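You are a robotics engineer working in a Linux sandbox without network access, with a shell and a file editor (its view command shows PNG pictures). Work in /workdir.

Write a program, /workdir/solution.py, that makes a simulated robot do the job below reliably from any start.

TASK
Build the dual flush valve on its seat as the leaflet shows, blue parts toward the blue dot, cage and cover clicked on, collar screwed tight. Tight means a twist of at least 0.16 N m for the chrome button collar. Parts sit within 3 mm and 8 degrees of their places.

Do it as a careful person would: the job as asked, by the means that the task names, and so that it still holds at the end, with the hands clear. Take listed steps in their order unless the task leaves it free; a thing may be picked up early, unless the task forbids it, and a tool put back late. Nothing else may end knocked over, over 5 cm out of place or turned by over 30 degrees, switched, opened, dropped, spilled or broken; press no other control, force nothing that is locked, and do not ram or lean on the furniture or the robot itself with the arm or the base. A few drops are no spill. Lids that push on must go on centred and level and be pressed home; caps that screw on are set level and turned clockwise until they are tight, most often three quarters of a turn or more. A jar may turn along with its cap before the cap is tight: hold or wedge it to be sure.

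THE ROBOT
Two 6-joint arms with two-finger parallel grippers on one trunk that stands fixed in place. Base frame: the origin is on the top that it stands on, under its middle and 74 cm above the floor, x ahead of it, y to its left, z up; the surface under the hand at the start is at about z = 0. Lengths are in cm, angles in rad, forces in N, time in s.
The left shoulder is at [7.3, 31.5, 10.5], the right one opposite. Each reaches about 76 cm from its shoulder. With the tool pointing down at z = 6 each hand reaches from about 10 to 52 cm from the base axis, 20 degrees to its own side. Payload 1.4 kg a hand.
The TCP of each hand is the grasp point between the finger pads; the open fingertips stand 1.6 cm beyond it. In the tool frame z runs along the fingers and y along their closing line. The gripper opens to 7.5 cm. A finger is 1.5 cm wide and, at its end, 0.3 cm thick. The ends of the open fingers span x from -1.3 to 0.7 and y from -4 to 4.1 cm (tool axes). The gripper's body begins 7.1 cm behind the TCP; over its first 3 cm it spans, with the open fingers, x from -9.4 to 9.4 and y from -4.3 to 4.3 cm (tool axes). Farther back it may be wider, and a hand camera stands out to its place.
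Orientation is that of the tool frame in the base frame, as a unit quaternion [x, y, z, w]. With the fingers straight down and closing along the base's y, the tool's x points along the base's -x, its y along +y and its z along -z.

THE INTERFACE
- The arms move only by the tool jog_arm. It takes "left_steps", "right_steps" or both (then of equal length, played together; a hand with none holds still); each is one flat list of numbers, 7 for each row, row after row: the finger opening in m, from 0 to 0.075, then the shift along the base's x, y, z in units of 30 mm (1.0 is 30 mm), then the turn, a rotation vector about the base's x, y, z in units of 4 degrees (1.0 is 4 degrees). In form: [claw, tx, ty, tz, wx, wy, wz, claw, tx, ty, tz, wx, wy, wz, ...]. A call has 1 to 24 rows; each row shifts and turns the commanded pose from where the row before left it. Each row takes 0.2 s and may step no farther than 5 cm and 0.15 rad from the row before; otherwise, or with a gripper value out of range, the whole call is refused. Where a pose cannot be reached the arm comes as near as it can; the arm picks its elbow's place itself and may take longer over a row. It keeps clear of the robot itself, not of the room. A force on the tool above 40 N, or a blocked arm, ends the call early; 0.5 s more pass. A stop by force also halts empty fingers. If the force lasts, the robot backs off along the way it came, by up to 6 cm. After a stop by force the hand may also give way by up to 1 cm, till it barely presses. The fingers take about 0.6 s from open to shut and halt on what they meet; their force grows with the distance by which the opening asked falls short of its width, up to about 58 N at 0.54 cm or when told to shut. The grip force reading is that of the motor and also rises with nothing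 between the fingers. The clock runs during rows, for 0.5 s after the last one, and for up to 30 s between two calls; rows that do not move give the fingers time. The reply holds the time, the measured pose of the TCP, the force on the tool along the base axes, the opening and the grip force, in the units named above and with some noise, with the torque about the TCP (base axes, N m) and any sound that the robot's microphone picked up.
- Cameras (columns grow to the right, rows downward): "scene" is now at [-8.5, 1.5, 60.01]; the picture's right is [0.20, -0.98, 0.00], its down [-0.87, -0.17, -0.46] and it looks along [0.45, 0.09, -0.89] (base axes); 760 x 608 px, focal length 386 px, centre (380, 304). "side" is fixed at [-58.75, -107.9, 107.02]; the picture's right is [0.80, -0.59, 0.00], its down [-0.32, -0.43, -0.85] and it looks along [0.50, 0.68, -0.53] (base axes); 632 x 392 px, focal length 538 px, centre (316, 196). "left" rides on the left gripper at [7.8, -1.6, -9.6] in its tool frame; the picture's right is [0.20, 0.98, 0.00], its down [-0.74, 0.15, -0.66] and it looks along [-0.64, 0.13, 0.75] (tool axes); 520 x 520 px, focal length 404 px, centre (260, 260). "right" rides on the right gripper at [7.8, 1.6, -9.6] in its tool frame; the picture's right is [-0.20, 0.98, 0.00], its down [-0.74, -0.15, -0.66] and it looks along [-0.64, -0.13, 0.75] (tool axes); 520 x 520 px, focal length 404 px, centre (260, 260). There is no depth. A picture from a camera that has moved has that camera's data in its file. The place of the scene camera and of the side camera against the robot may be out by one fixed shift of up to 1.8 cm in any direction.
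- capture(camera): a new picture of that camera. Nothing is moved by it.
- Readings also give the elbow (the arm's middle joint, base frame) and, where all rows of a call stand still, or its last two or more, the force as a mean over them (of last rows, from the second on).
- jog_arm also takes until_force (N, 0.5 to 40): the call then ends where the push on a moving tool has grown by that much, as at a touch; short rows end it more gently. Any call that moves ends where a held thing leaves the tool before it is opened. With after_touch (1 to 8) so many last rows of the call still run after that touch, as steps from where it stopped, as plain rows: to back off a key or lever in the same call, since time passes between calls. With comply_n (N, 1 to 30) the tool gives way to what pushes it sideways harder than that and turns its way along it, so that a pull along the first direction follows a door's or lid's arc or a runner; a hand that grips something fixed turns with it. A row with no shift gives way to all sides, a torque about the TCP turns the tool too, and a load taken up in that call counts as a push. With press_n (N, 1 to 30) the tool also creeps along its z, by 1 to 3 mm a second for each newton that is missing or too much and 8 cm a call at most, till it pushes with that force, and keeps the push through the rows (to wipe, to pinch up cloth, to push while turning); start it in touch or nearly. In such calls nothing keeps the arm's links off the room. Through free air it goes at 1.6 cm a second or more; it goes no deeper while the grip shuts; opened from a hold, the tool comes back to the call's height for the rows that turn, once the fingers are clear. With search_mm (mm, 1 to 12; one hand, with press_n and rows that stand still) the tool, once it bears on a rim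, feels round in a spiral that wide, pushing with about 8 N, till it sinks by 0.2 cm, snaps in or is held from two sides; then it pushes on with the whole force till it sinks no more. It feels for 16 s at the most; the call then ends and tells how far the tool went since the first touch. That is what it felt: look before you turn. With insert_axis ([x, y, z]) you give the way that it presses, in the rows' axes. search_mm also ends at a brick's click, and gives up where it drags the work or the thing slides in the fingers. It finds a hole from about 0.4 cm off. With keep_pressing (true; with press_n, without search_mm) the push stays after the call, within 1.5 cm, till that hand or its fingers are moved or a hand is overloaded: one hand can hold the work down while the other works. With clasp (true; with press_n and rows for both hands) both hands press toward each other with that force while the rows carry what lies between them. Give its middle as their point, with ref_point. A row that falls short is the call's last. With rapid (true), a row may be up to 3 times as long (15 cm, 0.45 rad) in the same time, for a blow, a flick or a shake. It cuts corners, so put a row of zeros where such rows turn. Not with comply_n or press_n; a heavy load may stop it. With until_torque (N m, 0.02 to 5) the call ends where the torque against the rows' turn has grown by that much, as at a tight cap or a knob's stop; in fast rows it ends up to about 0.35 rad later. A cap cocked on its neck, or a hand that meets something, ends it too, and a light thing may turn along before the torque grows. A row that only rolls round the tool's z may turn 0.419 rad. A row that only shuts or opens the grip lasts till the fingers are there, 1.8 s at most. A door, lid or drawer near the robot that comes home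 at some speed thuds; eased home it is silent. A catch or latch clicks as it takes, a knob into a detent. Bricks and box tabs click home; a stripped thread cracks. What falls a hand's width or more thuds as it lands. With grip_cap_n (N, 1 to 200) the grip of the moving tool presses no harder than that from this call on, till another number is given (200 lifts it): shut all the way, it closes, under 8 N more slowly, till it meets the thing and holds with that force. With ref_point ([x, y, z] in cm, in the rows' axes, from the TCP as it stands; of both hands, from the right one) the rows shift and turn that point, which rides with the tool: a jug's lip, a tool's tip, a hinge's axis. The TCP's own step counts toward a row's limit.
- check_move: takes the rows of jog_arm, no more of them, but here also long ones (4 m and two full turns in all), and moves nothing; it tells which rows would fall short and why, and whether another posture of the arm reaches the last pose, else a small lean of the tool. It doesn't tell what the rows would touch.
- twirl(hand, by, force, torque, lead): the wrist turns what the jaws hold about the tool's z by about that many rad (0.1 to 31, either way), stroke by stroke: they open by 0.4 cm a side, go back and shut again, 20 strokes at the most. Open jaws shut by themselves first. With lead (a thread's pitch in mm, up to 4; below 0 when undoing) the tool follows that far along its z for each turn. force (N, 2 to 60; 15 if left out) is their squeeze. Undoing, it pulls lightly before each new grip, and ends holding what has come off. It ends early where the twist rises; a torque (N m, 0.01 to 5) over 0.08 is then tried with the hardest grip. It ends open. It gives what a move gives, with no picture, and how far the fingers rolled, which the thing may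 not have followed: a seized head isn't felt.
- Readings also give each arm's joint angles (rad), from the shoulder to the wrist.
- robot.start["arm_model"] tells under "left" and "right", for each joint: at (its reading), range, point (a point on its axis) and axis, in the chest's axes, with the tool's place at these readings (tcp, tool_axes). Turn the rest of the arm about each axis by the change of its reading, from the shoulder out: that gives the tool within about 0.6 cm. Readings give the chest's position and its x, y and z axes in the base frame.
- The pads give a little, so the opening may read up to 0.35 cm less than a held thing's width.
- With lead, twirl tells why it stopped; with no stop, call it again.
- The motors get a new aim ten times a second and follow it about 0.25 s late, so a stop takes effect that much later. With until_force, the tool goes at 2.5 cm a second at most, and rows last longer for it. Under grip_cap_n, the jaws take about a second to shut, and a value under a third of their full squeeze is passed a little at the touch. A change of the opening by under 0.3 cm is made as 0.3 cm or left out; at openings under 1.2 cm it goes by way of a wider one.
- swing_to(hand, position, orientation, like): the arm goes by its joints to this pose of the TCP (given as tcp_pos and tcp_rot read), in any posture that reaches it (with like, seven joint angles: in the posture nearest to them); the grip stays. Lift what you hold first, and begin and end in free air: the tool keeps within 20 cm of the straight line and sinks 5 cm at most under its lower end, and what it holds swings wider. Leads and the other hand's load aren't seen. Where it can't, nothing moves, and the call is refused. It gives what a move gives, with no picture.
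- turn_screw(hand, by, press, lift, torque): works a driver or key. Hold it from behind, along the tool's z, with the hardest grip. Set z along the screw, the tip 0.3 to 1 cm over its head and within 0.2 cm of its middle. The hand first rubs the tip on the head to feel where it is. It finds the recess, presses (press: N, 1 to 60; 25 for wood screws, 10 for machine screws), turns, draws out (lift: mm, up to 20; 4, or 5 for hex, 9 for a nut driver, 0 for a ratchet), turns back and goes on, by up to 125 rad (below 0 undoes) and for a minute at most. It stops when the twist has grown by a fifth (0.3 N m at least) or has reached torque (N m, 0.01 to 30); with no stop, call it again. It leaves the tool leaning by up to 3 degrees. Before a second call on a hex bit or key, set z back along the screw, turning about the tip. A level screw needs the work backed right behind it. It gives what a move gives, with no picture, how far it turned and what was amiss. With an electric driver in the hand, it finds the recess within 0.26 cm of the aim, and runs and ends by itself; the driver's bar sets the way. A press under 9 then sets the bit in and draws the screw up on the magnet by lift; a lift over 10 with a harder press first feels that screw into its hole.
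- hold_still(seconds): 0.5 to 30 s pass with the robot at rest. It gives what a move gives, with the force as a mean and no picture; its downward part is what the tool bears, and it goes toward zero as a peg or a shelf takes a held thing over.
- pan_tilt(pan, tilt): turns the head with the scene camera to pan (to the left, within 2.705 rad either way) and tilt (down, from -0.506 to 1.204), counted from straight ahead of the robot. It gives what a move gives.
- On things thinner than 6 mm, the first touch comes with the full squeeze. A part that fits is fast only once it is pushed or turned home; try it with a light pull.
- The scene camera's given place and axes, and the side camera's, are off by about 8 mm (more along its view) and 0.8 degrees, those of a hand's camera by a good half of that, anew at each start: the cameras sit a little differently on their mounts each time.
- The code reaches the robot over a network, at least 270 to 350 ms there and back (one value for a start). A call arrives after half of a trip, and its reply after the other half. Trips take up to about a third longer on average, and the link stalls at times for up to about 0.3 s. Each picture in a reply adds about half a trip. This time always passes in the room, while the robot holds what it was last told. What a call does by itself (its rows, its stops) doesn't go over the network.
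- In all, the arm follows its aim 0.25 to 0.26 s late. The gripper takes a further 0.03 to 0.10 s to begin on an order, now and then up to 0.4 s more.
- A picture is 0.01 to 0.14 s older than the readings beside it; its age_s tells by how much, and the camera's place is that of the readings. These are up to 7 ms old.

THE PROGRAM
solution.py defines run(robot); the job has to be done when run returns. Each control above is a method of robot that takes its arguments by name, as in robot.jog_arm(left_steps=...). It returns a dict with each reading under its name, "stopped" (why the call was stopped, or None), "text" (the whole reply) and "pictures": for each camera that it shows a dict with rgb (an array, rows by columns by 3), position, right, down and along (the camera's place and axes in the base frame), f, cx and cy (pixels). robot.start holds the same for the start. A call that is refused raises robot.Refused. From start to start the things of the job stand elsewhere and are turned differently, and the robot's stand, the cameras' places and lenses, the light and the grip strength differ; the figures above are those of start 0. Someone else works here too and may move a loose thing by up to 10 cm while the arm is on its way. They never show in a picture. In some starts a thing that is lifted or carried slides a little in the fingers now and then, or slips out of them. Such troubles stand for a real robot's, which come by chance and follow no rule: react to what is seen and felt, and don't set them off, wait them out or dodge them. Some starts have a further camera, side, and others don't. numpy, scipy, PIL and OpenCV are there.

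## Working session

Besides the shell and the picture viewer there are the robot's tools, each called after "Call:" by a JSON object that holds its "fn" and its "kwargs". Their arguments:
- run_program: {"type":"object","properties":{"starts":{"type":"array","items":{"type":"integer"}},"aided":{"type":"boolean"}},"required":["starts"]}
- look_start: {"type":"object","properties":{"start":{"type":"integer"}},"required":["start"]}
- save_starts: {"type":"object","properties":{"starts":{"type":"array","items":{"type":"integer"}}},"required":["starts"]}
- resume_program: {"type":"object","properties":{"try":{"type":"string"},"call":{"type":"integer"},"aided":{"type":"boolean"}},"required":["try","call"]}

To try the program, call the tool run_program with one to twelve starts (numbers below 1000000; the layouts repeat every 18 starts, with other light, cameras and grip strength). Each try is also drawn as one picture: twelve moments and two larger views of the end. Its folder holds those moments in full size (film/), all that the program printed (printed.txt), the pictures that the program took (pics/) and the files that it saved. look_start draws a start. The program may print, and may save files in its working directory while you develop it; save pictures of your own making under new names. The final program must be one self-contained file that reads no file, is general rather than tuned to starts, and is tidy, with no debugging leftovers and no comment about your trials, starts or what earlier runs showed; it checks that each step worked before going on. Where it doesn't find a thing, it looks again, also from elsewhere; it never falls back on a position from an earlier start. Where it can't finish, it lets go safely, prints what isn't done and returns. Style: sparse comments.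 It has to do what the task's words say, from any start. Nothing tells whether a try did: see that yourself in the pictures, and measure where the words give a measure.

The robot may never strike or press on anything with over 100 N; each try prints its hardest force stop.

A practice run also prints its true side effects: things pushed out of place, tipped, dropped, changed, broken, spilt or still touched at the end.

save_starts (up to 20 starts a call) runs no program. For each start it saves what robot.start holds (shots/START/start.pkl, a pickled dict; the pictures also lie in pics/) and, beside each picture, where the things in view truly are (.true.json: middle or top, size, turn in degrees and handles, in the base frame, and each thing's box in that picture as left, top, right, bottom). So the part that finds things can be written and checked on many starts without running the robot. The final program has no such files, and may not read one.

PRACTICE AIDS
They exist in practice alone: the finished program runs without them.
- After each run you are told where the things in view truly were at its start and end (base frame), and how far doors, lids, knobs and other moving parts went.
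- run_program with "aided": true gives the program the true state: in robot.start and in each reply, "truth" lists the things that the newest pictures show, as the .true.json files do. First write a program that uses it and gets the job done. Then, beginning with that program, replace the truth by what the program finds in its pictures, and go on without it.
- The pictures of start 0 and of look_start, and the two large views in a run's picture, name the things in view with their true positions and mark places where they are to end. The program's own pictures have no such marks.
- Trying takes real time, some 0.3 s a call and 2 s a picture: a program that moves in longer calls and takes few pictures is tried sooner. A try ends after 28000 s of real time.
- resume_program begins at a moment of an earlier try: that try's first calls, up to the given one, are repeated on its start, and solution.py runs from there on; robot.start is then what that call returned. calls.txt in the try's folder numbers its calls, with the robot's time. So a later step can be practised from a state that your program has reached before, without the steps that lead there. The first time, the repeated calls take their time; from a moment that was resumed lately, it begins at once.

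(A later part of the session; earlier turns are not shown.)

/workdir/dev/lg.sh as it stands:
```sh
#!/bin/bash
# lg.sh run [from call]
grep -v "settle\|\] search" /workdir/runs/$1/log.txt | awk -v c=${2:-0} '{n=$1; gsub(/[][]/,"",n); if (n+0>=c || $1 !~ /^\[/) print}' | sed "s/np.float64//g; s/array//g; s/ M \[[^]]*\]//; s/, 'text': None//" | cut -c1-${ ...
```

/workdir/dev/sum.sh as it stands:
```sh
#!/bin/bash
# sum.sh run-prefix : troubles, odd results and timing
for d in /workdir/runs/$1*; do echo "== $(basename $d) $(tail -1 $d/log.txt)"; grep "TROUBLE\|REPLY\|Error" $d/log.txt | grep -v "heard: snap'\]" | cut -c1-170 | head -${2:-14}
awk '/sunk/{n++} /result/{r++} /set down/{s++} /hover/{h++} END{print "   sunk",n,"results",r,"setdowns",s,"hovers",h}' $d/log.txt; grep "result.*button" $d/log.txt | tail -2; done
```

Call:
{"fn": "run_program", "kwargs": {"starts": [49,50,51,52,53,54,56,57,58,59,60,61]}}

```text
start 49: the program ran to its end; ended at 1839 s after 718 calls; force stops 0; side effects: none; picture: runs/050_start49/film.png
truly, at the start (base frame, cm): red valve washer middle [22.0, 2.4, 0.5], turned 131.0 degrees; grey lift tube middle [20.3, 10.1, 3.9], turned 5.0 degrees; blue float middle [47.7, 33.9, 2.1], turned 142.0 degrees; green float middle [45.9, -21.3, 1.3], turned 31.0 degrees; blue dotted button middle [41.8, 19.7, 1.1], turned 168.0 degrees; green dotted button middle [57.5, -20.6, 1.1], turned 61.0 degrees; valve cage middle [13.9, -16.6, 3.1], turned 24.0 degrees; grey valve cover middle [30.0, 26.5, 1.2], turned 42.0 degrees; chrome button collar middle [35.5, -30.7, 1.7], turned 11.0 degrees; valve leaflet middle [58.8, 6.3, 13.3], turned -85.0 degrees
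truly, at the end (base frame, cm): red valve washer middle [33.2, 1.8, 2.9], turned 147.0 degrees; grey lift tube middle [33.2, 1.8, 6.7], turned 7.0 degrees; blue float middle [33.3, 6.7, 7.5], turned 62.0 degrees; green float middle [33.3, -3.2, 6.7], turned 108.0 degrees; blue dotted button middle [33.3, 2.9, 15.8], turned 89.0 degrees; green dotted button middle [33.2, 0.9, 15.8], turned -91.0 degrees; valve cage middle [33.3, 1.8, 7.6], turned -90.0 degrees; grey valve cover middle [33.3, 1.8, 12.4], turned 90.0 degrees; chrome button collar middle [33.3, 1.8, 13.9], turned 72.0 degrees
Trying again: the left arm stopped short (the cage slipped out)
Trying again: the green button does not go into its place
The valve is built.

start 50: the program ran to its end; ended at 1330 s after 519 calls; force stops 0; side effects: none; picture: runs/050_start50/film.png
truly, at the start (base frame, cm): red valve washer middle [33.4, -2.6, 0.5], turned 0.0 degrees; grey lift tube middle [41.4, 39.6, 3.9], turned -12.0 degrees; blue float middle [19.1, 17.8, 2.1], turned 89.0 degrees; green float middle [45.1, -18.9, 1.3], turned 133.0 degrees; blue push rod middle [27.3, -9.6, 2.5], turned -90.0 degrees; blue dotted button middle [23.0, 7.8, 1.1], turned -130.0 degrees; green push rod middle [27.3, -13.8, 2.5], turned -90.0 degrees; green dotted button middle [15.5, -2.7, 1.1], turned -163.0 degrees; valve cage middle [16.2, -15.3, 3.1], turned 174.0 degrees; grey valve cover middle [26.2, 32.5, 1.2], turned 91.0 degrees; chrome button collar middle [38.0, -10.6, 1.7], turned -32.0 degrees; valve leaflet middle [63.0, 14.6, 13.3], turned -102.0 degrees
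truly, at the end (base frame, cm): red valve washer middle [33.3, 11.8, 2.9], turned 23.0 degrees; grey lift tube middle [33.3, 11.8, 6.7], turned -58.0 degrees; blue float middle [33.3, 16.8, 7.5], turned 28.0 degrees; green float middle [33.4, 6.8, 6.7], turned -157.0 degrees; blue push rod middle [33.3, 12.8, 14.0], turned -77.0 degrees; blue dotted button middle [33.3, 12.8, 15.8], turned 89.0 degrees; green push rod middle [33.3, 10.8, 14.0], turned -10.0 degrees; green dotted button middle [33.3, 10.7, 15.8], turned -89.0 degrees; valve cage middle [33.3, 11.8, 7.6], turned -90.0 degrees; grey valve cover middle [33.3, 11.8, 12.4], turned 90.0 degrees; chrome button collar middle [33.3, 11.8, 13.8], turned -33.0 degrees
The valve is built.

start 51: the program ran to its end; ended at 1702 s after 669 calls; force stops 0; side effects: none; picture: runs/050_start51/film.png
truly, at the start (base frame, cm): red valve washer middle [39.9, 6.7, 0.5], turned 164.0 degrees; grey lift tube middle [16.4, 18.3, 3.9], turned -126.0 degrees; blue float middle [21.6, 34.6, 2.1], turned -135.0 degrees; green float middle [37.2, 20.2, 1.3], turned -174.0 degrees; blue push rod middle [22.3, -14.6, 2.5], turned -90.0 degrees; blue dotted button middle [41.4, 41.8, 1.1], turned 62.0 degrees; green push rod middle [22.3, -18.8, 2.5], turned -90.0 degrees; green dotted button middle [9.7, -2.8, 1.1], turned 20.0 degrees; valve cage middle [50.8, -18.8, 3.1], turned -57.0 degrees; grey valve cover middle [25.1, 45.9, 1.2], turned 90.0 degrees; chrome button collar middle [35.6, -26.2, 1.7], turned 145.0 degrees; valve leaflet middle [57.0, 15.6, 13.3], turned -89.0 degrees
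truly, at the end (base frame, cm): red valve washer middle [28.3, 6.8, 2.9], turned 167.0 degrees; grey lift tube middle [28.3, 6.8, 6.7], turned -156.0 degrees; blue float middle [28.3, 12.6, 7.5], turned 83.0 degrees; green float middle [28.4, 2.5, 7.2], turned 129.0 degrees; blue dotted button middle [28.3, 9.1, 16.0], turned 91.0 degrees; green push rod middle [28.4, 6.8, 14.3], turned -78.0 degrees; green dotted button middle [9.7, -2.8, 1.1], turned 20.0 degrees; valve cage middle [28.3, 7.6, 7.9], turned -90.0 degrees; grey valve cover middle [28.3, 7.8, 12.7], turned 90.0 degrees; chrome button collar middle [28.3, 7.8, 14.1], turned -171.0 degrees
Trying again: the jaws did not close on the blue push rod
Trying again: the blue button does not sit right
Trying again: the blue button is not where it was seen
Trying again: the blue button is not where it was seen
Trying again: no grasp brings the blue button to its place
Trying again: the blue button is not where it was seen
Trying again: the blue button is not where it was seen
Trying again: the blue button is not where it was seen
Trying again: the blue button is not where it was seen
Stopped: gave up on the blue button. Not fitted: blue button, green button.

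start 52: the program ran to its end; ended at 1638 s after 627 calls; force stops 0; side effects: none; picture: runs/050_start52/film.png
truly, at the start (base frame, cm): red valve washer middle [11.3, 16.6, 0.5], turned 20.0 degrees; grey lift tube middle [45.0, -5.1, 3.9], turned -177.0 degrees; blue float middle [25.8, 4.6, 2.1], turned -96.0 degrees; green float middle [32.9, -39.5, 1.3], turned -27.0 degrees; blue push rod middle [27.3, -29.6, 2.5], turned -90.0 degrees; blue dotted button middle [21.2, 11.6, 1.1], turned -25.0 degrees; green push rod middle [27.3, -33.8, 2.5], turned -90.0 degrees; green dotted button middle [53.6, -42.8, 1.1], turned 81.0 degrees; valve cage middle [16.2, -14.3, 3.1], turned 44.0 degrees; grey valve cover middle [35.0, 18.6, 1.2], turned 86.0 degrees; chrome button collar middle [51.7, -33.1, 1.7], turned 169.0 degrees; valve leaflet middle [63.9, -4.3, 13.3], turned -96.0 degrees
truly, at the end (base frame, cm): red valve washer middle [33.3, -8.2, 2.9], turned -10.0 degrees; grey lift tube middle [33.2, -8.2, 6.7], turned -158.0 degrees; blue float middle [33.3, -3.2, 7.5], turned -82.0 degrees; green float middle [33.4, -13.2, 6.7], turned 87.0 degrees; blue dotted button middle [33.3, -7.1, 15.8], turned 92.0 degrees; green dotted button middle [33.3, -9.3, 15.8], turned -92.0 degrees; valve cage middle [33.3, -8.2, 7.6], turned -90.0 degrees; grey valve cover middle [33.3, -8.2, 12.4], turned 90.0 degrees; chrome button collar middle [33.3, -8.2, 13.8], turned -147.0 degrees
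Trying again: the green button does not sit right
The valve is built.

start 53: the program ran to its end; ended at 1354 s after 532 calls; force stops 0; side effects: none; picture: runs/050_start53/film.png
truly, at the start (base frame, cm): red valve washer middle [15.7, 25.0, 0.5], turned 163.0 degrees; grey lift tube middle [26.2, 36.4, 3.9], turned -103.0 degrees; blue float middle [24.6, 8.0, 2.1], turned -61.0 degrees; green float middle [19.1, -5.6, 1.3], turned -131.0 degrees; blue dotted button middle [7.8, 51.4, 1.1], turned -10.0 degrees; green push rod middle [27.3, -3.8, 2.5], turned -90.0 degrees; green dotted button middle [15.6, 9.4, 1.1], turned -166.0 degrees; valve cage middle [45.4, -9.4, 3.1], turned 175.0 degrees; grey valve cover middle [40.8, 46.8, 1.2], turned -167.0 degrees; chrome button collar middle [45.4, 28.1, 1.7], turned 75.0 degrees; valve leaflet middle [62.9, 29.3, 13.3], turned -82.0 degrees
truly, at the end (base frame, cm): red valve washer middle [33.4, 21.8, 2.9], turned 121.0 degrees; grey lift tube middle [33.4, 21.8, 6.7], turned -132.0 degrees; blue float middle [33.3, 26.8, 7.5], turned 37.0 degrees; green float middle [33.3, 16.8, 6.7], turned -142.0 degrees; blue dotted button middle [33.3, 22.8, 15.8], turned 87.0 degrees; green dotted button middle [33.2, 20.7, 15.8], turned -96.0 degrees; valve cage middle [33.3, 21.8, 7.6], turned -90.0 degrees; grey valve cover middle [33.3, 21.8, 12.4], turned 90.0 degrees; chrome button collar middle [33.3, 21.8, 13.8], turned 72.0 degrees; grey nozzle strip middle [24.8, -85.9, 0.8], turned -90.0 degrees
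The valve is built.

start 54: the program ran to its end; ended at 1325 s after 513 calls; force stops 0; side effects: none; picture: runs/050_start54/film.png
truly, at the start (base frame, cm): red valve washer middle [21.2, 47.9, 0.5], turned -165.0 degrees; grey lift tube middle [39.7, 27.7, 3.9], turned 123.0 degrees; blue float middle [15.9, 6.0, 2.1], turned -40.0 degrees; green float middle [14.7, 19.5, 1.3], turned 11.0 degrees; blue push rod middle [22.3, -4.6, 2.5], turned -90.0 degrees; blue dotted button middle [20.5, 39.5, 1.1], turned 121.0 degrees; green push rod middle [22.3, -8.8, 2.5], turned -90.0 degrees; green dotted button middle [31.3, -0.9, 1.1], turned 161.0 degrees; valve cage middle [47.7, -20.1, 3.1], turned -129.0 degrees; grey valve cover middle [38.1, 49.5, 1.2], turned -151.0 degrees; chrome button collar middle [3.4, 10.0, 1.7], turned 144.0 degrees
truly, at the end (base frame, cm): red valve washer middle [28.3, 16.8, 2.9], turned 73.0 degrees; grey lift tube middle [28.3, 16.7, 6.7], turned 94.0 degrees; blue float middle [28.3, 21.8, 7.5], turned -51.0 degrees; green float middle [28.3, 11.8, 6.7], turned -60.0 degrees; blue dotted button middle [28.3, 17.9, 15.8], turned 87.0 degrees; green dotted button middle [28.2, 15.7, 15.8], turned -96.0 degrees; valve cage middle [28.3, 16.8, 7.6], turned -90.0 degrees; grey valve cover middle [28.3, 16.8, 12.4], turned 90.0 degrees; chrome button collar middle [28.3, 16.8, 13.8], turned -123.0 degrees
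The valve is built.

start 56: the program ran to its end; ended at 1373 s after 555 calls; force stops 0; side effects: none; picture: runs/050_start56/film.png
truly, at the start (base frame, cm): red valve washer middle [21.7, -11.9, 0.5], turned -60.0 degrees; grey lift tube middle [40.4, 26.6, 3.9], turned 131.0 degrees; blue float middle [34.4, 18.3, 2.1], turned -161.0 degrees; green float middle [47.6, -25.3, 1.3], turned -23.0 degrees; blue dotted button middle [25.2, 11.6, 1.1], turned 111.0 degrees; green dotted button middle [47.7, -9.5, 1.1], turned -178.0 degrees; valve cage middle [20.4, -43.2, 3.1], turned 108.0 degrees; grey valve cover middle [44.8, 13.5, 1.2], turned 109.0 degrees; chrome button collar middle [36.2, -19.9, 1.7], turned 6.0 degrees; valve leaflet middle [61.8, -4.5, 13.3], turned -91.0 degrees
truly, at the end (base frame, cm): red valve washer middle [33.2, -3.2, 2.9], turned -62.0 degrees; grey lift tube middle [33.2, -3.1, 6.7], turned 94.0 degrees; blue float middle [33.3, 1.8, 7.5], turned 133.0 degrees; green float middle [33.3, -8.2, 6.7], turned 54.0 degrees; blue dotted button middle [33.3, -2.2, 15.8], turned 90.0 degrees; green dotted button middle [33.2, -4.3, 15.8], turned -90.0 degrees; valve cage middle [33.3, -3.2, 7.6], turned -90.0 degrees; grey valve cover middle [33.3, -3.2, 12.4], turned 90.0 degrees; chrome button collar middle [33.3, -3.2, 13.8], turned 40.0 degrees
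The valve is built.

start 57: the program ran to its end; ended at 1310 s after 504 calls; force stops 0; side effects: none; picture: runs/050_start57/film.png
truly, at the start (base frame, cm): red valve washer middle [13.4, 19.7, 0.5], turned -130.0 degrees; grey lift tube middle [25.7, 31.4, 3.9], turned 112.0 degrees; blue float middle [20.4, 1.0, 2.1], turned -127.0 degrees; green float middle [47.5, -8.8, 1.3], turned -42.0 degrees; blue dotted button middle [24.8, 9.3, 1.1], turned 151.0 degrees; green dotted button middle [20.8, -15.8, 1.1], turned -101.0 degrees; valve cage middle [42.5, -26.6, 3.1], turned -13.0 degrees; grey valve cover middle [41.0, 22.2, 1.2], turned -38.0 degrees; chrome button collar middle [50.4, -42.7, 1.7], turned -139.0 degrees; valve leaflet middle [63.0, -6.9, 13.3], turned -90.0 degrees
truly, at the end (base frame, cm): red valve washer middle [33.2, -8.3, 2.9], turned -60.0 degrees; grey lift tube middle [33.2, -8.3, 6.7], turned 24.0 degrees; blue float middle [33.3, -3.2, 7.5], turned -128.0 degrees; green float middle [33.3, -13.2, 6.7], turned 6.0 degrees; blue dotted button middle [33.3, -7.1, 15.8], turned 91.0 degrees; green dotted button middle [33.2, -9.2, 15.8], turned -91.0 degrees; valve cage middle [33.3, -8.2, 7.6], turned -90.0 degrees; grey valve cover middle [33.3, -8.2, 12.4], turned -90.0 degrees; chrome button collar middle [33.3, -8.2, 13.8], turned -92.0 degrees
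The valve is built.

start 58: the program ran to its end; ended at 1454 s after 582 calls; force stops 0; side effects: none; picture: runs/050_start58/film.png
truly, at the start (base frame, cm): red valve washer middle [39.4, 15.2, 0.5], turned 16.0 degrees; grey lift tube middle [29.4, 29.9, 3.9], turned -75.0 degrees; blue float middle [36.9, 40.2, 2.1], turned 165.0 degrees; green float middle [37.9, -1.2, 1.3], turned -19.0 degrees; blue push rod middle [22.3, -14.6, 2.5], turned -90.0 degrees; blue dotted button middle [12.0, 20.7, 1.1], turned 13.0 degrees; green push rod middle [22.3, -18.8, 2.5], turned -90.0 degrees; green dotted button middle [14.7, -9.5, 1.1], turned 165.0 degrees; valve cage middle [33.3, -11.9, 3.1], turned -107.0 degrees; grey valve cover middle [9.9, 11.2, 1.2], turned -170.0 degrees; chrome button collar middle [28.6, -31.1, 1.7], turned 123.0 degrees; valve leaflet middle [56.7, -2.0, 13.3], turned -87.0 degrees
truly, at the end (base frame, cm): red valve washer middle [28.3, 6.7, 2.9], turned 63.0 degrees; grey lift tube middle [28.3, 6.7, 6.7], turned -111.0 degrees; blue float middle [28.3, 11.8, 7.5], turned 54.0 degrees; green float middle [28.3, 1.7, 6.7], turned -94.0 degrees; blue dotted button middle [28.3, 7.9, 15.8], turned 88.0 degrees; green dotted button middle [28.3, 5.7, 15.8], turned -97.0 degrees; valve cage middle [28.3, 6.8, 7.6], turned -90.0 degrees; grey valve cover middle [28.3, 6.8, 12.4], turned -90.0 degrees; chrome button collar middle [28.3, 6.8, 13.8], turned 167.0 degrees
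Trying again: the left hand was held up on its way in
The valve is built.

start 59: the program ran to its end; ended at 1563 s after 599 calls; force stops 0; side effects: none; picture: runs/050_start59/film.png
truly, at the start (base frame, cm): red valve washer middle [29.5, -8.3, 0.5], turned -32.0 degrees; grey lift tube middle [13.0, 3.7, 3.9], turned 140.0 degrees; blue float middle [40.3, 3.4, 2.1], turned 32.0 degrees; green float middle [4.9, 15.2, 1.3], turned 127.0 degrees; blue dotted button middle [42.7, 19.6, 1.1], turned 2.0 degrees; green push rod middle [22.3, -18.8, 2.5], turned -90.0 degrees; green dotted button middle [37.2, -2.9, 1.1], turned 23.0 degrees; valve cage middle [34.4, -25.9, 3.1], turned 137.0 degrees; grey valve cover middle [29.2, 44.0, 1.2], turned -106.0 degrees; chrome button collar middle [9.1, -14.8, 1.7], turned 143.0 degrees; valve leaflet middle [57.0, 7.7, 13.3], turned -84.0 degrees
truly, at the end (base frame, cm): red valve washer middle [28.3, 6.8, 2.9], turned -22.0 degrees; grey lift tube middle [28.3, 6.7, 6.7], turned 170.0 degrees; blue float middle [28.3, 11.8, 7.5], turned 52.0 degrees; green float middle [28.3, 1.7, 6.7], turned 82.0 degrees; blue dotted button middle [28.2, 7.9, 15.8], turned 95.0 degrees; green push rod middle [28.3, 5.8, 14.0], turned -100.0 degrees; green dotted button middle [28.3, 5.8, 15.8], turned -85.0 degrees; valve cage middle [28.3, 6.8, 7.6], turned -90.0 degrees; grey valve cover middle [28.3, 6.8, 12.4], turned 90.0 degrees; chrome button collar middle [28.3, 6.8, 13.8], turned -154.0 degrees
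Trying again: the jaws did not close on the blue float
Trying again: the right arm cannot reach that far
Trying again: the jaws did not close on the green push rod
The valve is built.

start 60: the program ran to its end; ended at 1438 s after 572 calls; force stops 0; side effects: none; picture: runs/050_start60/film.png
truly, at the start (base frame, cm): red valve washer middle [29.0, 48.7, 0.5], turned 17.0 degrees; grey lift tube middle [16.5, 39.5, 3.9], turned 96.0 degrees; blue float middle [16.4, 18.9, 2.1], turned -40.0 degrees; green float middle [15.0, 13.1, 1.3], turned 179.0 degrees; blue push rod middle [27.3, 0.4, 2.5], turned -90.0 degrees; blue dotted button middle [27.1, 42.1, 1.1], turned -93.0 degrees; green push rod middle [27.3, -3.8, 2.5], turned -90.0 degrees; green dotted button middle [10.8, 2.0, 1.1], turned 45.0 degrees; valve cage middle [15.8, -9.4, 3.1], turned 9.0 degrees; grey valve cover middle [48.0, 48.5, 1.2], turned -54.0 degrees; chrome button collar middle [41.8, -0.8, 1.7], turned 97.0 degrees
truly, at the end (base frame, cm): red valve washer middle [33.3, 21.8, 2.9], turned -42.0 degrees; grey lift tube middle [33.4, 21.8, 6.7], turned 5.0 degrees; blue float middle [33.3, 26.8, 7.5], turned 123.0 degrees; green float middle [33.3, 16.7, 6.7], turned 143.0 degrees; blue dotted button middle [33.3, 22.9, 15.8], turned 88.0 degrees; green dotted button middle [33.1, 20.8, 15.8], turned -94.0 degrees; valve cage middle [33.3, 21.8, 7.6], turned -90.0 degrees; grey valve cover middle [33.3, 21.8, 12.4], turned -90.0 degrees; chrome button collar middle [33.3, 21.8, 13.8], turned 130.0 degrees; grey nozzle strip middle [24.8, -85.9, 0.8], turned -90.0 degrees
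Trying again: the left arm cannot reach that far
The valve is built.

start 61: the program ran to its end; ended at 1388 s after 521 calls; force stops 0; side effects: none; picture: runs/050_start61/film.png
truly, at the start (base frame, cm): red valve washer middle [24.5, 34.1, 0.5], turned 163.0 degrees; grey lift tube middle [34.7, -13.6, 3.9], turned 76.0 degrees; blue float middle [25.7, 25.2, 2.1], turned -71.0 degrees; green float middle [26.3, 15.7, 1.3], turned 54.0 degrees; blue push rod middle [27.3, -19.6, 2.5], turned -90.0 degrees; blue dotted button middle [14.6, 5.7, 1.1], turned -5.0 degrees; green push rod middle [27.3, -23.8, 2.5], turned -90.0 degrees; green dotted button middle [17.0, -15.7, 1.1], turned 88.0 degrees; valve cage middle [14.9, -5.0, 3.1], turned -78.0 degrees; grey valve cover middle [47.1, 30.4, 1.2], turned 129.0 degrees; chrome button collar middle [48.5, -31.5, 1.7], turned -122.0 degrees; valve leaflet middle [59.7, -0.4, 13.3], turned -95.0 degrees
truly, at the end (base frame, cm): red valve washer middle [33.3, 1.8, 2.9], turned 101.0 degrees; grey lift tube middle [33.3, 1.8, 6.7], turned 87.0 degrees; blue float middle [33.3, 6.8, 7.5], turned -147.0 degrees; green float middle [33.3, -3.2, 6.7], turned 76.0 degrees; blue dotted button middle [33.3, 2.8, 15.8], turned 92.0 degrees; green dotted button middle [33.4, 0.7, 15.8], turned -88.0 degrees; valve cage middle [33.3, 1.8, 7.6], turned -90.0 degrees; grey valve cover middle [33.3, 1.8, 12.4], turned 90.0 degrees; chrome button collar middle [33.3, 1.8, 13.8], turned -74.0 degrees
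The valve is built.
```

```bash
cd /workdir; dev/sum.sh 050 8 | cut -c1-170; grep -n "=====" runs/050_start51/log.txt
```

```text
== 050_start49 [718] end 1364s
[155]    REPLY stopped in row 9 (left hand): the held thing left the tool; the commanded pose is now the measured one ['stopped in row 9 (left hand): the held thing left 
[155] TROUBLE the left arm stopped short (the cage slipped out)
[656] TROUBLE the green button does not go into its place
   sunk 14 results 16 setdowns 3 hovers 47
[712]   result green button [0.0 0.5 0.2mm -3.0 -0.3 -0.3deg]
[714]   result blue button [2.2 -0.9 -0.1mm -1.1 1.4 -2.6deg]
== 050_start50 [519] end 1024s
   sunk 11 results 14 setdowns 1 hovers 34
[513]   result green button [0.8 0.3 0.1mm -3.0 -1.7 -0.5deg]
[515]   result blue button [0.0 -0.0 0.2mm 1.3 -0.5 -1.9deg]
== 050_start51 [669] end 1210s
[261] TROUBLE the jaws did not close on the blue push rod
[458]    REPLY None ['heard: pop']
[535] TROUBLE the blue button does not sit right
[563] TROUBLE the blue button is not where it was seen
[576] TROUBLE the blue button is not where it was seen
[589] TROUBLE no grasp brings the blue button to its place
[602] TROUBLE the blue button is not where it was seen
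[615] TROUBLE the blue button is not where it was seen
   sunk 10 results 14 setdowns 1 hovers 29
[524]   result blue button [-8.3 0.0 5.6mm 2.7 0.1 1.6deg]
[535]   result blue button [-8.5 0.0 5.9mm 2.1 0.8 1.4deg]
== 050_start52 [627] end 1185s
[244]    REPLY stopped in row 4 (left hand): it sank and bears again, or is held from two sides; the commanded pose is now the measured one ['the left tool went since the
[553] TROUBLE the green button does not sit right
   sunk 12 results 19 setdowns 4 hovers 35
[621]   result green button [-0.5 -0.7 0.1mm -0.5 -0.6 -2.0deg]
[623]   result blue button [0.2 -0.2 0.1mm 2.2 0.1 1.0deg]
== 050_start53 [532] end 1063s
   sunk 11 results 14 setdowns 2 hovers 36
[527]   result green button [-0.2 -1.1 0.1mm -2.0 -0.6 -5.4deg]
[529]   result blue button [-0.4 -1.0 0.5mm 1.0 -0.3 -4.4deg]
== 050_start54 [513] end 1036s
[271]    REPLY stopped in row 4 (left hand): it sank and bears again, or is held from two sides; the commanded pose is now the measured one ['the left tool went since the
   sunk 11 results 14 setdowns 2 hovers 33
[507]   result green button [-0.1 -0.3 0.3mm -1.6 -0.4 -5.1deg]
[509]   result blue button [-0.3 -0.2 0.5mm -0.0 -0.2 -3.4deg]
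== 050_start56 [555] end 1082s
[205]    REPLY stopped in row 4 (left hand): it sank and bears again, or is held from two sides; the commanded pose is now the measured one ['the left tool went since the
   sunk 11 results 14 setdowns 3 hovers 36
[549]   result green button [-0.3 -0.8 0.3mm -2.4 -0.1 -0.3deg]
[551]   result blue button [-0.1 -0.6 0.0mm 4.0 -0.8 -0.3deg]
== 050_start57 [504] end 1046s
   sunk 11 results 14 setdowns 1 hovers 32
[498]   result green button [-0.4 0.2 -0.3mm -1.5 -0.1 1.2deg]
[500]   result blue button [-0.1 -0.3 -0.2mm 0.9 0.1 -0.1deg]
== 050_start58 [582] end 1086s
[307] TROUBLE the left hand was held up on its way in
   sunk 11 results 14 setdowns 2 hovers 36
[576]   result green button [0.3 -0.9 -0.1mm 0.6 0.7 -5.0deg]
[578]   result blue button [-0.0 -0.7 0.3mm 2.1 0.9 -4.4deg]
== 050_start59 [599] end 1108s
[204] TROUBLE the jaws did not close on the blue float
[222] TROUBLE the right arm cannot reach that far
[259]    REPLY stopped in row 4 (right hand): it sank and bears again, or is held from two sides; the commanded pose is now the measured one ['the right tool went since t
[377] TROUBLE the jaws did not close on the green push rod
   sunk 11 results 15 setdowns 4 hovers 34
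[593]   result green button [-0.2 0.8 0.0mm -1.6 2.1 3.7deg]
[595]   result blue button [-1.1 1.4 1.2mm 4.1 -0.3 4.5deg]
== 050_start60 [572] end 1081s
[455] TROUBLE the left arm cannot reach that far
   sunk 11 results 16 setdowns 4 hovers 35
[567]   result green button [-1.7 0.9 0.2mm -3.8 -3.5 -0.8deg]
[569]   result blue button [-0.6 0.4 0.7mm 0.6 0.4 -4.2deg]
== 050_start61 [521] end 1058s
   sunk 11 results 14 setdowns 2 hovers 33
[515]   result green button [0.7 -0.8 0.7mm -3.4 2.4 1.7deg]
[517]   result blue button [0.4 -0.9 0.2mm 1.6 1.1 1.9deg]
7:[45] ===== washer 193s
24:[70] ===== lift tube 227s
41:[93] ===== cage 264s
80:[151] ===== blue float 389s
103:[185] ===== green float 450s
121:[212] ===== cover 495s
156:[251] ===== blue push rod 555s
186:[298] ===== green push rod 617s
212:[335] ===== collar 678s
304:[490] ===== blue button 981s
```

```bash
cd /workdir && dev/lg.sh 050_start51 335 200 | head -125
```

```text
[335] placed green push rod own 0.82/40 0.83/18 base 0.59/288 0.62/124
[335]   result green push rod [0.4 -0.4 0.1mm -0.9 -0.5 -0.0deg]
[335] ===== collar 678s
[335] plan collar right cost 0.4+2.5 tilt 30 tcp z 3.05 at [ 35.01 -25.96  -0.  ]  []
[337] inspect collar score 0.54 edges 0.59 195 moved [0.9 -7.8 2.1mm -0.9 -0.4 0.0deg] z 0.21
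[340]   reach {'crept': ([-0., -0.,  0.])} [-0.9 0.5 -0.6mm -0.0 0.3 -0.2deg] F [0.3 0.3 1.3] w 7.27
[341]   gripped {}  F [-0.28  0.23  0.71] w 5.59
[349] held collar own 0.53/192 0.45/44 base 0.63/292 0.64/139 grip [-0.1 -0.0 0.1mm 0.0 -0.0 -0.0deg] local [0.3 -1.3 0.4mm 0.8 -0.4 0.0deg]
[349]   hover collar [-1.5 -0.2 13.4mm -1.6 0.4 -0.0deg]
[353] held collar own 0.54/192 0.50/45 base 0.62/289 0.64/140 grip [-0.1 0.1 0.1mm -0.1 -0.0 0.1deg] local [0.3 -0.8 1.1mm 0.7 -0.4 -0.1deg]
[353]   hover collar [0.1 0.4 -2.3mm 0.2 0.4 -0.0deg]
[354]   sink {'rows': 6, 'gone': 1.72} [-0.1 0.0 -17.2mm 0.0 0.0 0.0deg] F [2.61 3.43 2.39] w 5.59
[356] held collar own 0.54/191 0.60/46 base 0.62/222 0.62/119 grip [0.0 -0.1 -0.1mm 0.1 0.0 -0.0deg] local [0.6 -0.8 1.4mm 0.6 -0.4 -0.2deg]
[356]   hover collar [-0.4 0.4 4.0mm 0.3 0.4 -0.0deg]
[360] held collar own 0.56/190 0.61/45 base 0.62/212 0.62/113 grip [0.1 -0.1 -0.2mm 0.1 0.0 -0.1deg] local [0.4 -0.7 1.1mm 0.6 -0.4 -0.2deg]
[360]   hover collar [-0.1 0.2 1.5mm -0.1 0.2 -0.0deg]
[361]   sink {'rows': 9, 'gone': 1.68} [-0.2 0.2 -16.8mm 0.3 -0.3 -0.1deg] F [2.62 2.62 2.73] w 5.59
[362]   sink {'rows': 4, 'gone': 1.69} [-0.1 0.0 -16.9mm 0.7 -0.5 -0.2deg] F [2.19 1.69 4.32] w 5.59
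[362]   sunk {'height': 0.56, 'release': 0.0, 'askew': 0.0}  F [2.19 1.69 4.32] w 5.59
[370]   turn {'turned': 24} [-2.1 -0.8 5.6mm 0.3 -0.1 0.5deg] F [3.7 1.  6.9] w 5.59
[371]   turn {'turned': 48} [-2.1 -0.5 5.5mm 0.1 0.0 0.8deg] F [1.7 0.2 6.1] w 5.57
[372]   turn {'turned': 72} [-2.2 -0.5 5.2mm 0.2 -0.0 0.9deg] F [ 0.4 -1.8  2.4] w 5.57
[373]   turn {'turned': 96} [-2.5 -0.0 5.1mm 0.2 -0.1 0.8deg] F [-1.1 -3.1  2.8] w 5.57
[374]   turn {'turned': 120} [-2.6 -0.1 5.1mm 0.2 -0.3 1.2deg] F [-1.  -3.   2.4] w 5.57
[375]   turn {'turned': 141} [-2.6 -0.0 4.4mm -0.2 -0.1 0.8deg] F [-2.3 -3.9  2. ] w 5.57
[381]   turn {'turned': 165} [-1.9 0.7 1.6mm -0.2 0.4 0.9deg] F [1.8 1.5 4.6] w 5.64
[382]   turn {'turned': 189} [-1.7 0.7 1.8mm 0.0 0.4 1.2deg] F [2.3 1.3 5.6] w 5.64
[383]   turn {'turned': 213} [-1.6 0.5 1.4mm -0.1 0.3 1.0deg] F [ 1.4 -0.7  3.4] w 5.64
[384]   turn {'turned': 237} [-1.5 0.6 1.3mm -0.0 0.1 1.0deg] F [ 0.1 -2.8  1. ] w 5.64
[385]   turn {'turned': 261} [-1.4 0.3 1.4mm -0.3 0.4 1.0deg] F [-0.5 -0.5  2.8] w 5.64
[386]   turn {'turned': 282} [-1.8 -0.1 1.2mm -0.2 0.2 1.4deg] F [-1.  -2.4  0.4] w 5.64
[392]   turn {'turned': 306} [-2.0 0.5 1.9mm -0.1 0.4 1.0deg] F [2.  1.  5.6] w 5.64
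[393]   turn {'turned': 330} [-1.9 0.8 1.8mm -0.4 0.4 1.0deg] F [1.8 1.3 4.2] w 5.64
[394]   turn {'turned': 354} [-1.9 0.7 1.3mm -0.2 0.1 0.6deg] F [-0.3 -2.2  1.2] w 5.64
[395]   turn {'turned': 378} [-1.6 0.8 1.2mm -0.3 0.2 0.9deg] F [-0.4 -3.   0.8] w 5.64
[396]   turn {'turned': 402} [-1.6 0.4 1.3mm -0.2 -0.2 0.7deg] F [-0.1 -1.9  1.2] w 5.64
[397]   turn {'turned': 423} [-1.8 0.1 1.2mm -0.6 0.2 0.8deg] F [-0.6 -3.5 -1.3] w 5.64
[403]   turn {'turned': 447} [-2.2 1.7 2.8mm 0.7 -0.0 0.9deg] F [0.6 0.9 5.3] w 5.64
[404]   turn {'turned': 471} [-1.7 1.8 2.7mm 0.5 -0.4 0.9deg] F [ 1.8 -0.3  5. ] w 5.64
[405]   turn {'turned': 495} [-1.0 1.7 2.5mm 0.2 -0.3 0.5deg] F [0.4 0.1 2.7] w 5.64
[406]   turn {'turned': 519} [-0.6 0.9 2.5mm 0.0 -0.4 0.8deg] F [-0.1 -1.3  1.9] w 5.64
[407]   turn {'turned': 543} [-0.3 0.6 2.2mm -0.1 -0.3 0.9deg] F [-0.1 -2.4  1.3] w 5.64
[408]   turn {'turned': 564} [-0.6 -0.4 1.9mm -0.2 -0.4 1.1deg] F [-0.4 -1.9  1. ] w 5.64
[414]   turn {'turned': 588} [-2.6 1.4 0.9mm -0.2 0.1 0.7deg] F [2.8 0.3 4. ] w 5.59
[415]   turn {'turned': 612} [-1.9 1.8 0.9mm -0.1 0.2 0.8deg] F [2.2 1.2 3.7] w 5.59
[416]   turn {'turned': 636} [-1.4 1.3 0.6mm -0.3 0.3 0.8deg] F [1.5 0.4 4.9] w 5.59
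[417]   turn {'turned': 660} [-1.0 0.9 0.3mm -0.1 0.1 0.7deg] F [ 0.4 -2.5  0.3] w 5.59
[418]   turn {'turned': 684} [-0.8 0.7 0.4mm -0.4 0.2 0.2deg] F [-0.1 -4.3  0.7] w 5.59
[419]   turn {'turned': 705} [-0.9 -0.1 -0.1mm -0.5 -0.0 0.7deg] F [ 0.2 -4.   0.4] w 5.59
[425]   turn {'turned': 729} [-2.2 1.1 0.1mm -0.3 0.5 0.5deg] F [2.8 0.8 5. ] w 5.64
[426]   turn {'turned': 753} [-1.8 1.2 0.1mm -0.1 0.5 0.7deg] F [2.5 1.6 3.9] w 5.62
[427]   turn {'turned': 777} [-1.5 1.2 -0.5mm -0.2 0.2 0.5deg] F [-0.4 -2.1 -1. ] w 5.64
[428]   turn {'turned': 801} [-1.1 0.8 -0.3mm -0.5 0.4 0.5deg] F [ 0.7 -3.   0.2] w 5.62
[429]   turn {'turned': 825} [-1.3 0.6 -0.3mm -0.3 -0.0 0.7deg] F [ 0.2 -3.  -0.2] w 5.62
[430]   turn {'turned': 846} [-1.3 -0.1 -0.6mm -0.7 0.3 0.3deg] F [ 0.5 -4.3  0. ] w 5.62
[436]   turn {'turned': 870} [-2.5 1.6 2.4mm -0.2 0.0 0.8deg] F [1.5 0.4 5.7] w 5.66
[437]   turn {'turned': 894} [-1.9 1.8 2.6mm -0.0 0.2 1.1deg] F [1.  1.1 4.6] w 5.66
[438]   turn {'turned': 918} [-1.1 1.9 2.3mm -0.3 -0.2 0.5deg] F [ 0.3 -3.4  1.9] w 5.66
[439]   turn {'turned': 942} [-0.9 1.4 2.1mm -0.6 -0.0 0.8deg] F [-0.2 -2.6  0.8] w 5.66
[440]   turn {'turned': 966} [-0.5 0.8 2.0mm -0.8 -0.1 0.5deg] F [ 0.2 -4.1  0.1] w 5.66
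[441]   turn {'turned': 987} [-0.6 -0.2 1.7mm -1.0 -0.3 0.6deg] F [ 0.  -5.2 -0.5] w 5.66
[447]   turn {'turned': 1011} [-2.4 1.7 2.2mm 0.4 0.0 0.9deg] F [1.9 0.4 4.2] w 5.64
[448]   turn {'turned': 1035} [-2.0 2.0 2.2mm 0.4 -0.1 0.6deg] F [1.8 0.8 4.3] w 5.64
[449]   turn {'turned': 1059} [-1.5 1.5 2.0mm 0.4 -0.3 0.9deg] F [-0.2 -1.4  2.5] w 5.64
[450]   turn {'turned': 1083} [-0.9 1.3 2.1mm -0.1 -0.4 1.0deg] F [ 0.7 -2.5  0.1] w 5.64
[451]   turn {'turned': 1107} [-3.6 -0.0 1.8mm -0.6 0.1 1.6deg] F [ 0.6 -3.2  1.3] w 5.66
[452]   turn {'turned': 1113} [-3.0 0.1 1.7mm -0.8 0.2 1.8deg] F [ 0.8 -2.   1. ] w 5.64
[453]   turn {'turned': 1119} [-0.5 -0.1 1.4mm -0.9 -0.4 1.4deg] F [ 0.2 -3.7  0.1] w 5.57
[454]   turn {'turned': 1125} [-0.5 -0.1 1.3mm -1.6 -0.6 2.5deg] F [ 0.7 -3.1 -0.4] w 5.59
[455]   turn {'turned': 1128} [-1.1 -0.2 1.4mm -1.7 -0.2 2.6deg] F [-0.4 -4.3 -0.3] w 5.64
[458]    REPLY None ['heard: pop']
[459] VIEW [0.13, 0.58] [-1.3 -12.1 -3.2mm 1.6 -0.7 0.1deg]
[459] placed collar own 0.56/248 base 0.77/107
[459]   result collar [-0.6 0.2 0.2mm -0.2 -1.2 0.0deg]
[464] VIEW [0.18, 0.59] [0.1 -12.5 0.5mm 2.5 0.5 -0.1deg]
[467]   pressed {'force': 8} [-0.8 0.5 -1.7mm 0.2 0.2 -0.1deg] F [ 0.03 -0.54  7.94] w 5.57
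[468]   pressed {'force': 14} [-2.0 1.7 -2.6mm 0.5 0.7 -0.2deg] F [ 0.07 -1.46 13.63] w 5.57
[469]   pressed {'force': 20} [-3.3 2.9 -4.6mm 0.9 0.9 -0.2deg] F [ 0.48 -1.19 18.11] w 5.57
[470]   pressed {'force': 26} [-4.0 2.8 -8.7mm 1.6 1.7 -0.2deg] F [ 1.39 -1.73 20.1 ] w 5.57
[471]   pressed {'force': 32} [-4.1 3.8 -9.6mm 1.6 1.8 -0.3deg] F [ 0.32 -3.11 24.81] w 5.57
[472]   pressed {'force': 37} [-4.9 3.6 -10.2mm 1.7 1.9 -0.3deg] F [ 2.04 -3.13 29.44] w 5.57
[473]   pressed {'force': 42} [-5.4 3.8 -11.5mm 1.9 2.1 -0.4deg] F [ 1.08 -2.5  31.15] w 5.57
[478] VIEW [0.1, 0.6] [0.3 -12.7 0.1mm 2.2 0.5 -0.4deg]
[481]   pressed {'force': 8} [-0.8 0.5 -1.5mm 0.1 0.2 -0.1deg] F [ 0.36 -1.33  8.11] w 5.57
[482]   pressed {'force': 14} [-2.4 1.5 -2.6mm 0.6 0.5 -0.0deg] F [ 0.8  -0.91 13.22] w 5.57
[483]   pressed {'force': 20} [-3.8 2.6 -5.1mm 0.9 0.9 -0.2deg] F [ 1.12 -1.55 18.06] w 5.57
[484]   pressed {'force': 26} [-3.8 3.1 -8.7mm 1.3 1.4 -0.2deg] F [ 1.66 -3.11 21.93] w 5.57
[485]   pressed {'force': 32} [-4.4 3.6 -9.7mm 1.6 1.7 -0.3deg] F [ 0.53 -1.98 24.85] w 5.57
[486]   pressed {'force': 37} [-5.1 3.4 -10.1mm 1.6 1.8 -0.3deg] F [ 2.16 -3.76 29.81] w 5.57
[487]   pressed {'force': 42} [-5.9 3.1 -11.2mm 1.7 2.0 -0.4deg] F [ 1.88 -2.63 32.43] w 5.57
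[490] ===== blue button 981s
[490] plan blue button left cost 0.7+1.2 tilt 20 tcp z 3.22 at [40.13 41.16  0.  ]  []
[492] inspect blue button score 0.75 edges 0.75 119 moved [-1.6 7.5 4.9mm 0.6 0.0 0.6deg] z 0.50
[495]   reach {'crept': ([-0.,  0., -0.])} [1.0 -2.0 0.4mm -0.4 -0.3 -0.4deg] F [0.5 0.9 0.8] w 4.18
[496]   gripped {}  F [-0.95 -0.09  0.24] w 1.9
[502] VIEW [0.1, 0.5] [-1.9 -13.0 -4.7mm 1.8 -0.2 -0.3deg]
[502] VIEW [0.34, 0.43] [-1.2 -15.0 -11.4mm 1.6 0.0 -0.0deg]
[502] SLIP blue button 0.28 -> 0.28 [-1.3 -0.0 2.2mm -0.3 -0.0 -0.1deg]
[502] held blue button own 0.38/84 0.55/38 base 0.62/167 0.50/49 grip [-0.1 0.0 0.3mm 0.1 0.4 0.0deg] local [1.4 11.6 4.0mm -1.7 0.2 0.3deg]
[502]   hover blue button [0.1 -10.8 10.4mm 2.0 0.4 -0.3deg]
[506] VIEW [0.11, 0.49] [-1.4 -12.8 -4.2mm 1.8 -0.3 -0.3deg]
[506] VIEW [0.34, 0.42] [-0.7 -13.3 -11.2mm 1.3 0.1 0.0deg]
[506] held blue button own 0.38/80 0.58/37 base 0.67/178 0.46/50 grip [-0.0 0.0 0.0mm 0.0 -0.0 0.1deg] local [0.9 11.3 3.3mm -1.7 0.3 0.3deg]
[506]   hover blue button [-0.1 0.2 -0.1mm 0.4 -0.1 0.8deg]
[507]   sink {'rows': 8, 'gone': 1.94} [-0.3 -1.0 -19.4mm -0.4 -0.5 -0.1deg] F [ 2.17 -1.96  2.79] w 1.9
[508]   sink {'rows': 2, 'gone': 1.96} [-0.1 -1.2 -19.6mm -0.5 -0.6 -0.1deg] F [ 0.99 -0.83  4.67] w 1.9
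[508]   sunk {'height': -0.08, 'release': 0.0, 'askew': 0.0}  F [ 0.99 -0.83  4.67] w 1.9
[513] VIEW [0.11, 0.51] [-1.7 -12.9 -3.9mm 1.8 -0.2 -0.4deg]
[513] VIEW [0.34, 0.41] [6.1 -4.7 1.2mm 0.1 1.4 0.4deg]
[513] placed blue button own 0.51/83 0.20/49 base 0.67/144 0.14/52
[513]   result blue button [-8.6 0.0 6.5mm 2.2 0.3 1.3deg]
[518]   sink {'rows': 9, 'gone': 1.12} [0.7 -1.0 -11.2mm -1.3 -1.2 0.1deg] F [ 2.12 -1.76  4.14] w 0.0
[518]   tapped {} [1.2 -0.4 -5.1mm -1.0 -1.0 0.1deg] F [ 2.12 -1.76  4.14] w 0.0
[524] VIEW [0.09, 0.51] [-2.5 -13.3 -4.0mm 1.8 -0.2 -0.5deg]
[524] VIEW [0.34, 0.41] [5.6 -4.1 0.6mm 0.1 1.4 0.4deg]
[524] placed blue button own 0.47/70 0.19/49 base 0.67/143 0.13/52
[524]   result blue button [-8.3 0.0 5.6mm 2.7 0.1 1.6deg]
[529]   sink {'rows': 9, 'gone': 0.85} [0.0 -0.7 -8.5mm -1.0 -1.0 -0.1deg] F [ 1.16 -1.52  4.11] w 0.0
[529]   tapped {} [-1.1 -0.3 -4.3mm -0.9 -0.8 -0.4deg] F [ 1.16 -1.52  4.11] w 0.0
[535] VIEW [0.09, 0.52] [-2.3 -12.7 -4.0mm 1.7 -0.2 -0.6deg]
[535] VIEW [0.34, 0.41] [5.3 -3.7 0.9mm 0.0 1.4 0.4deg]
[535] placed blue button own 0.45/66 0.18/49 base 0.68/147 0.13/52
[535]   result blue button [-8.5 0.0 5.9mm 2.1 0.8 1.4deg]
[535] TROUBLE the blue button does not sit right
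[550] VIEW [0.28, 0.4, 0.25, 0.4] [0.2 -11.4 -10.1mm 2.4 -0.2 0.1deg]
```

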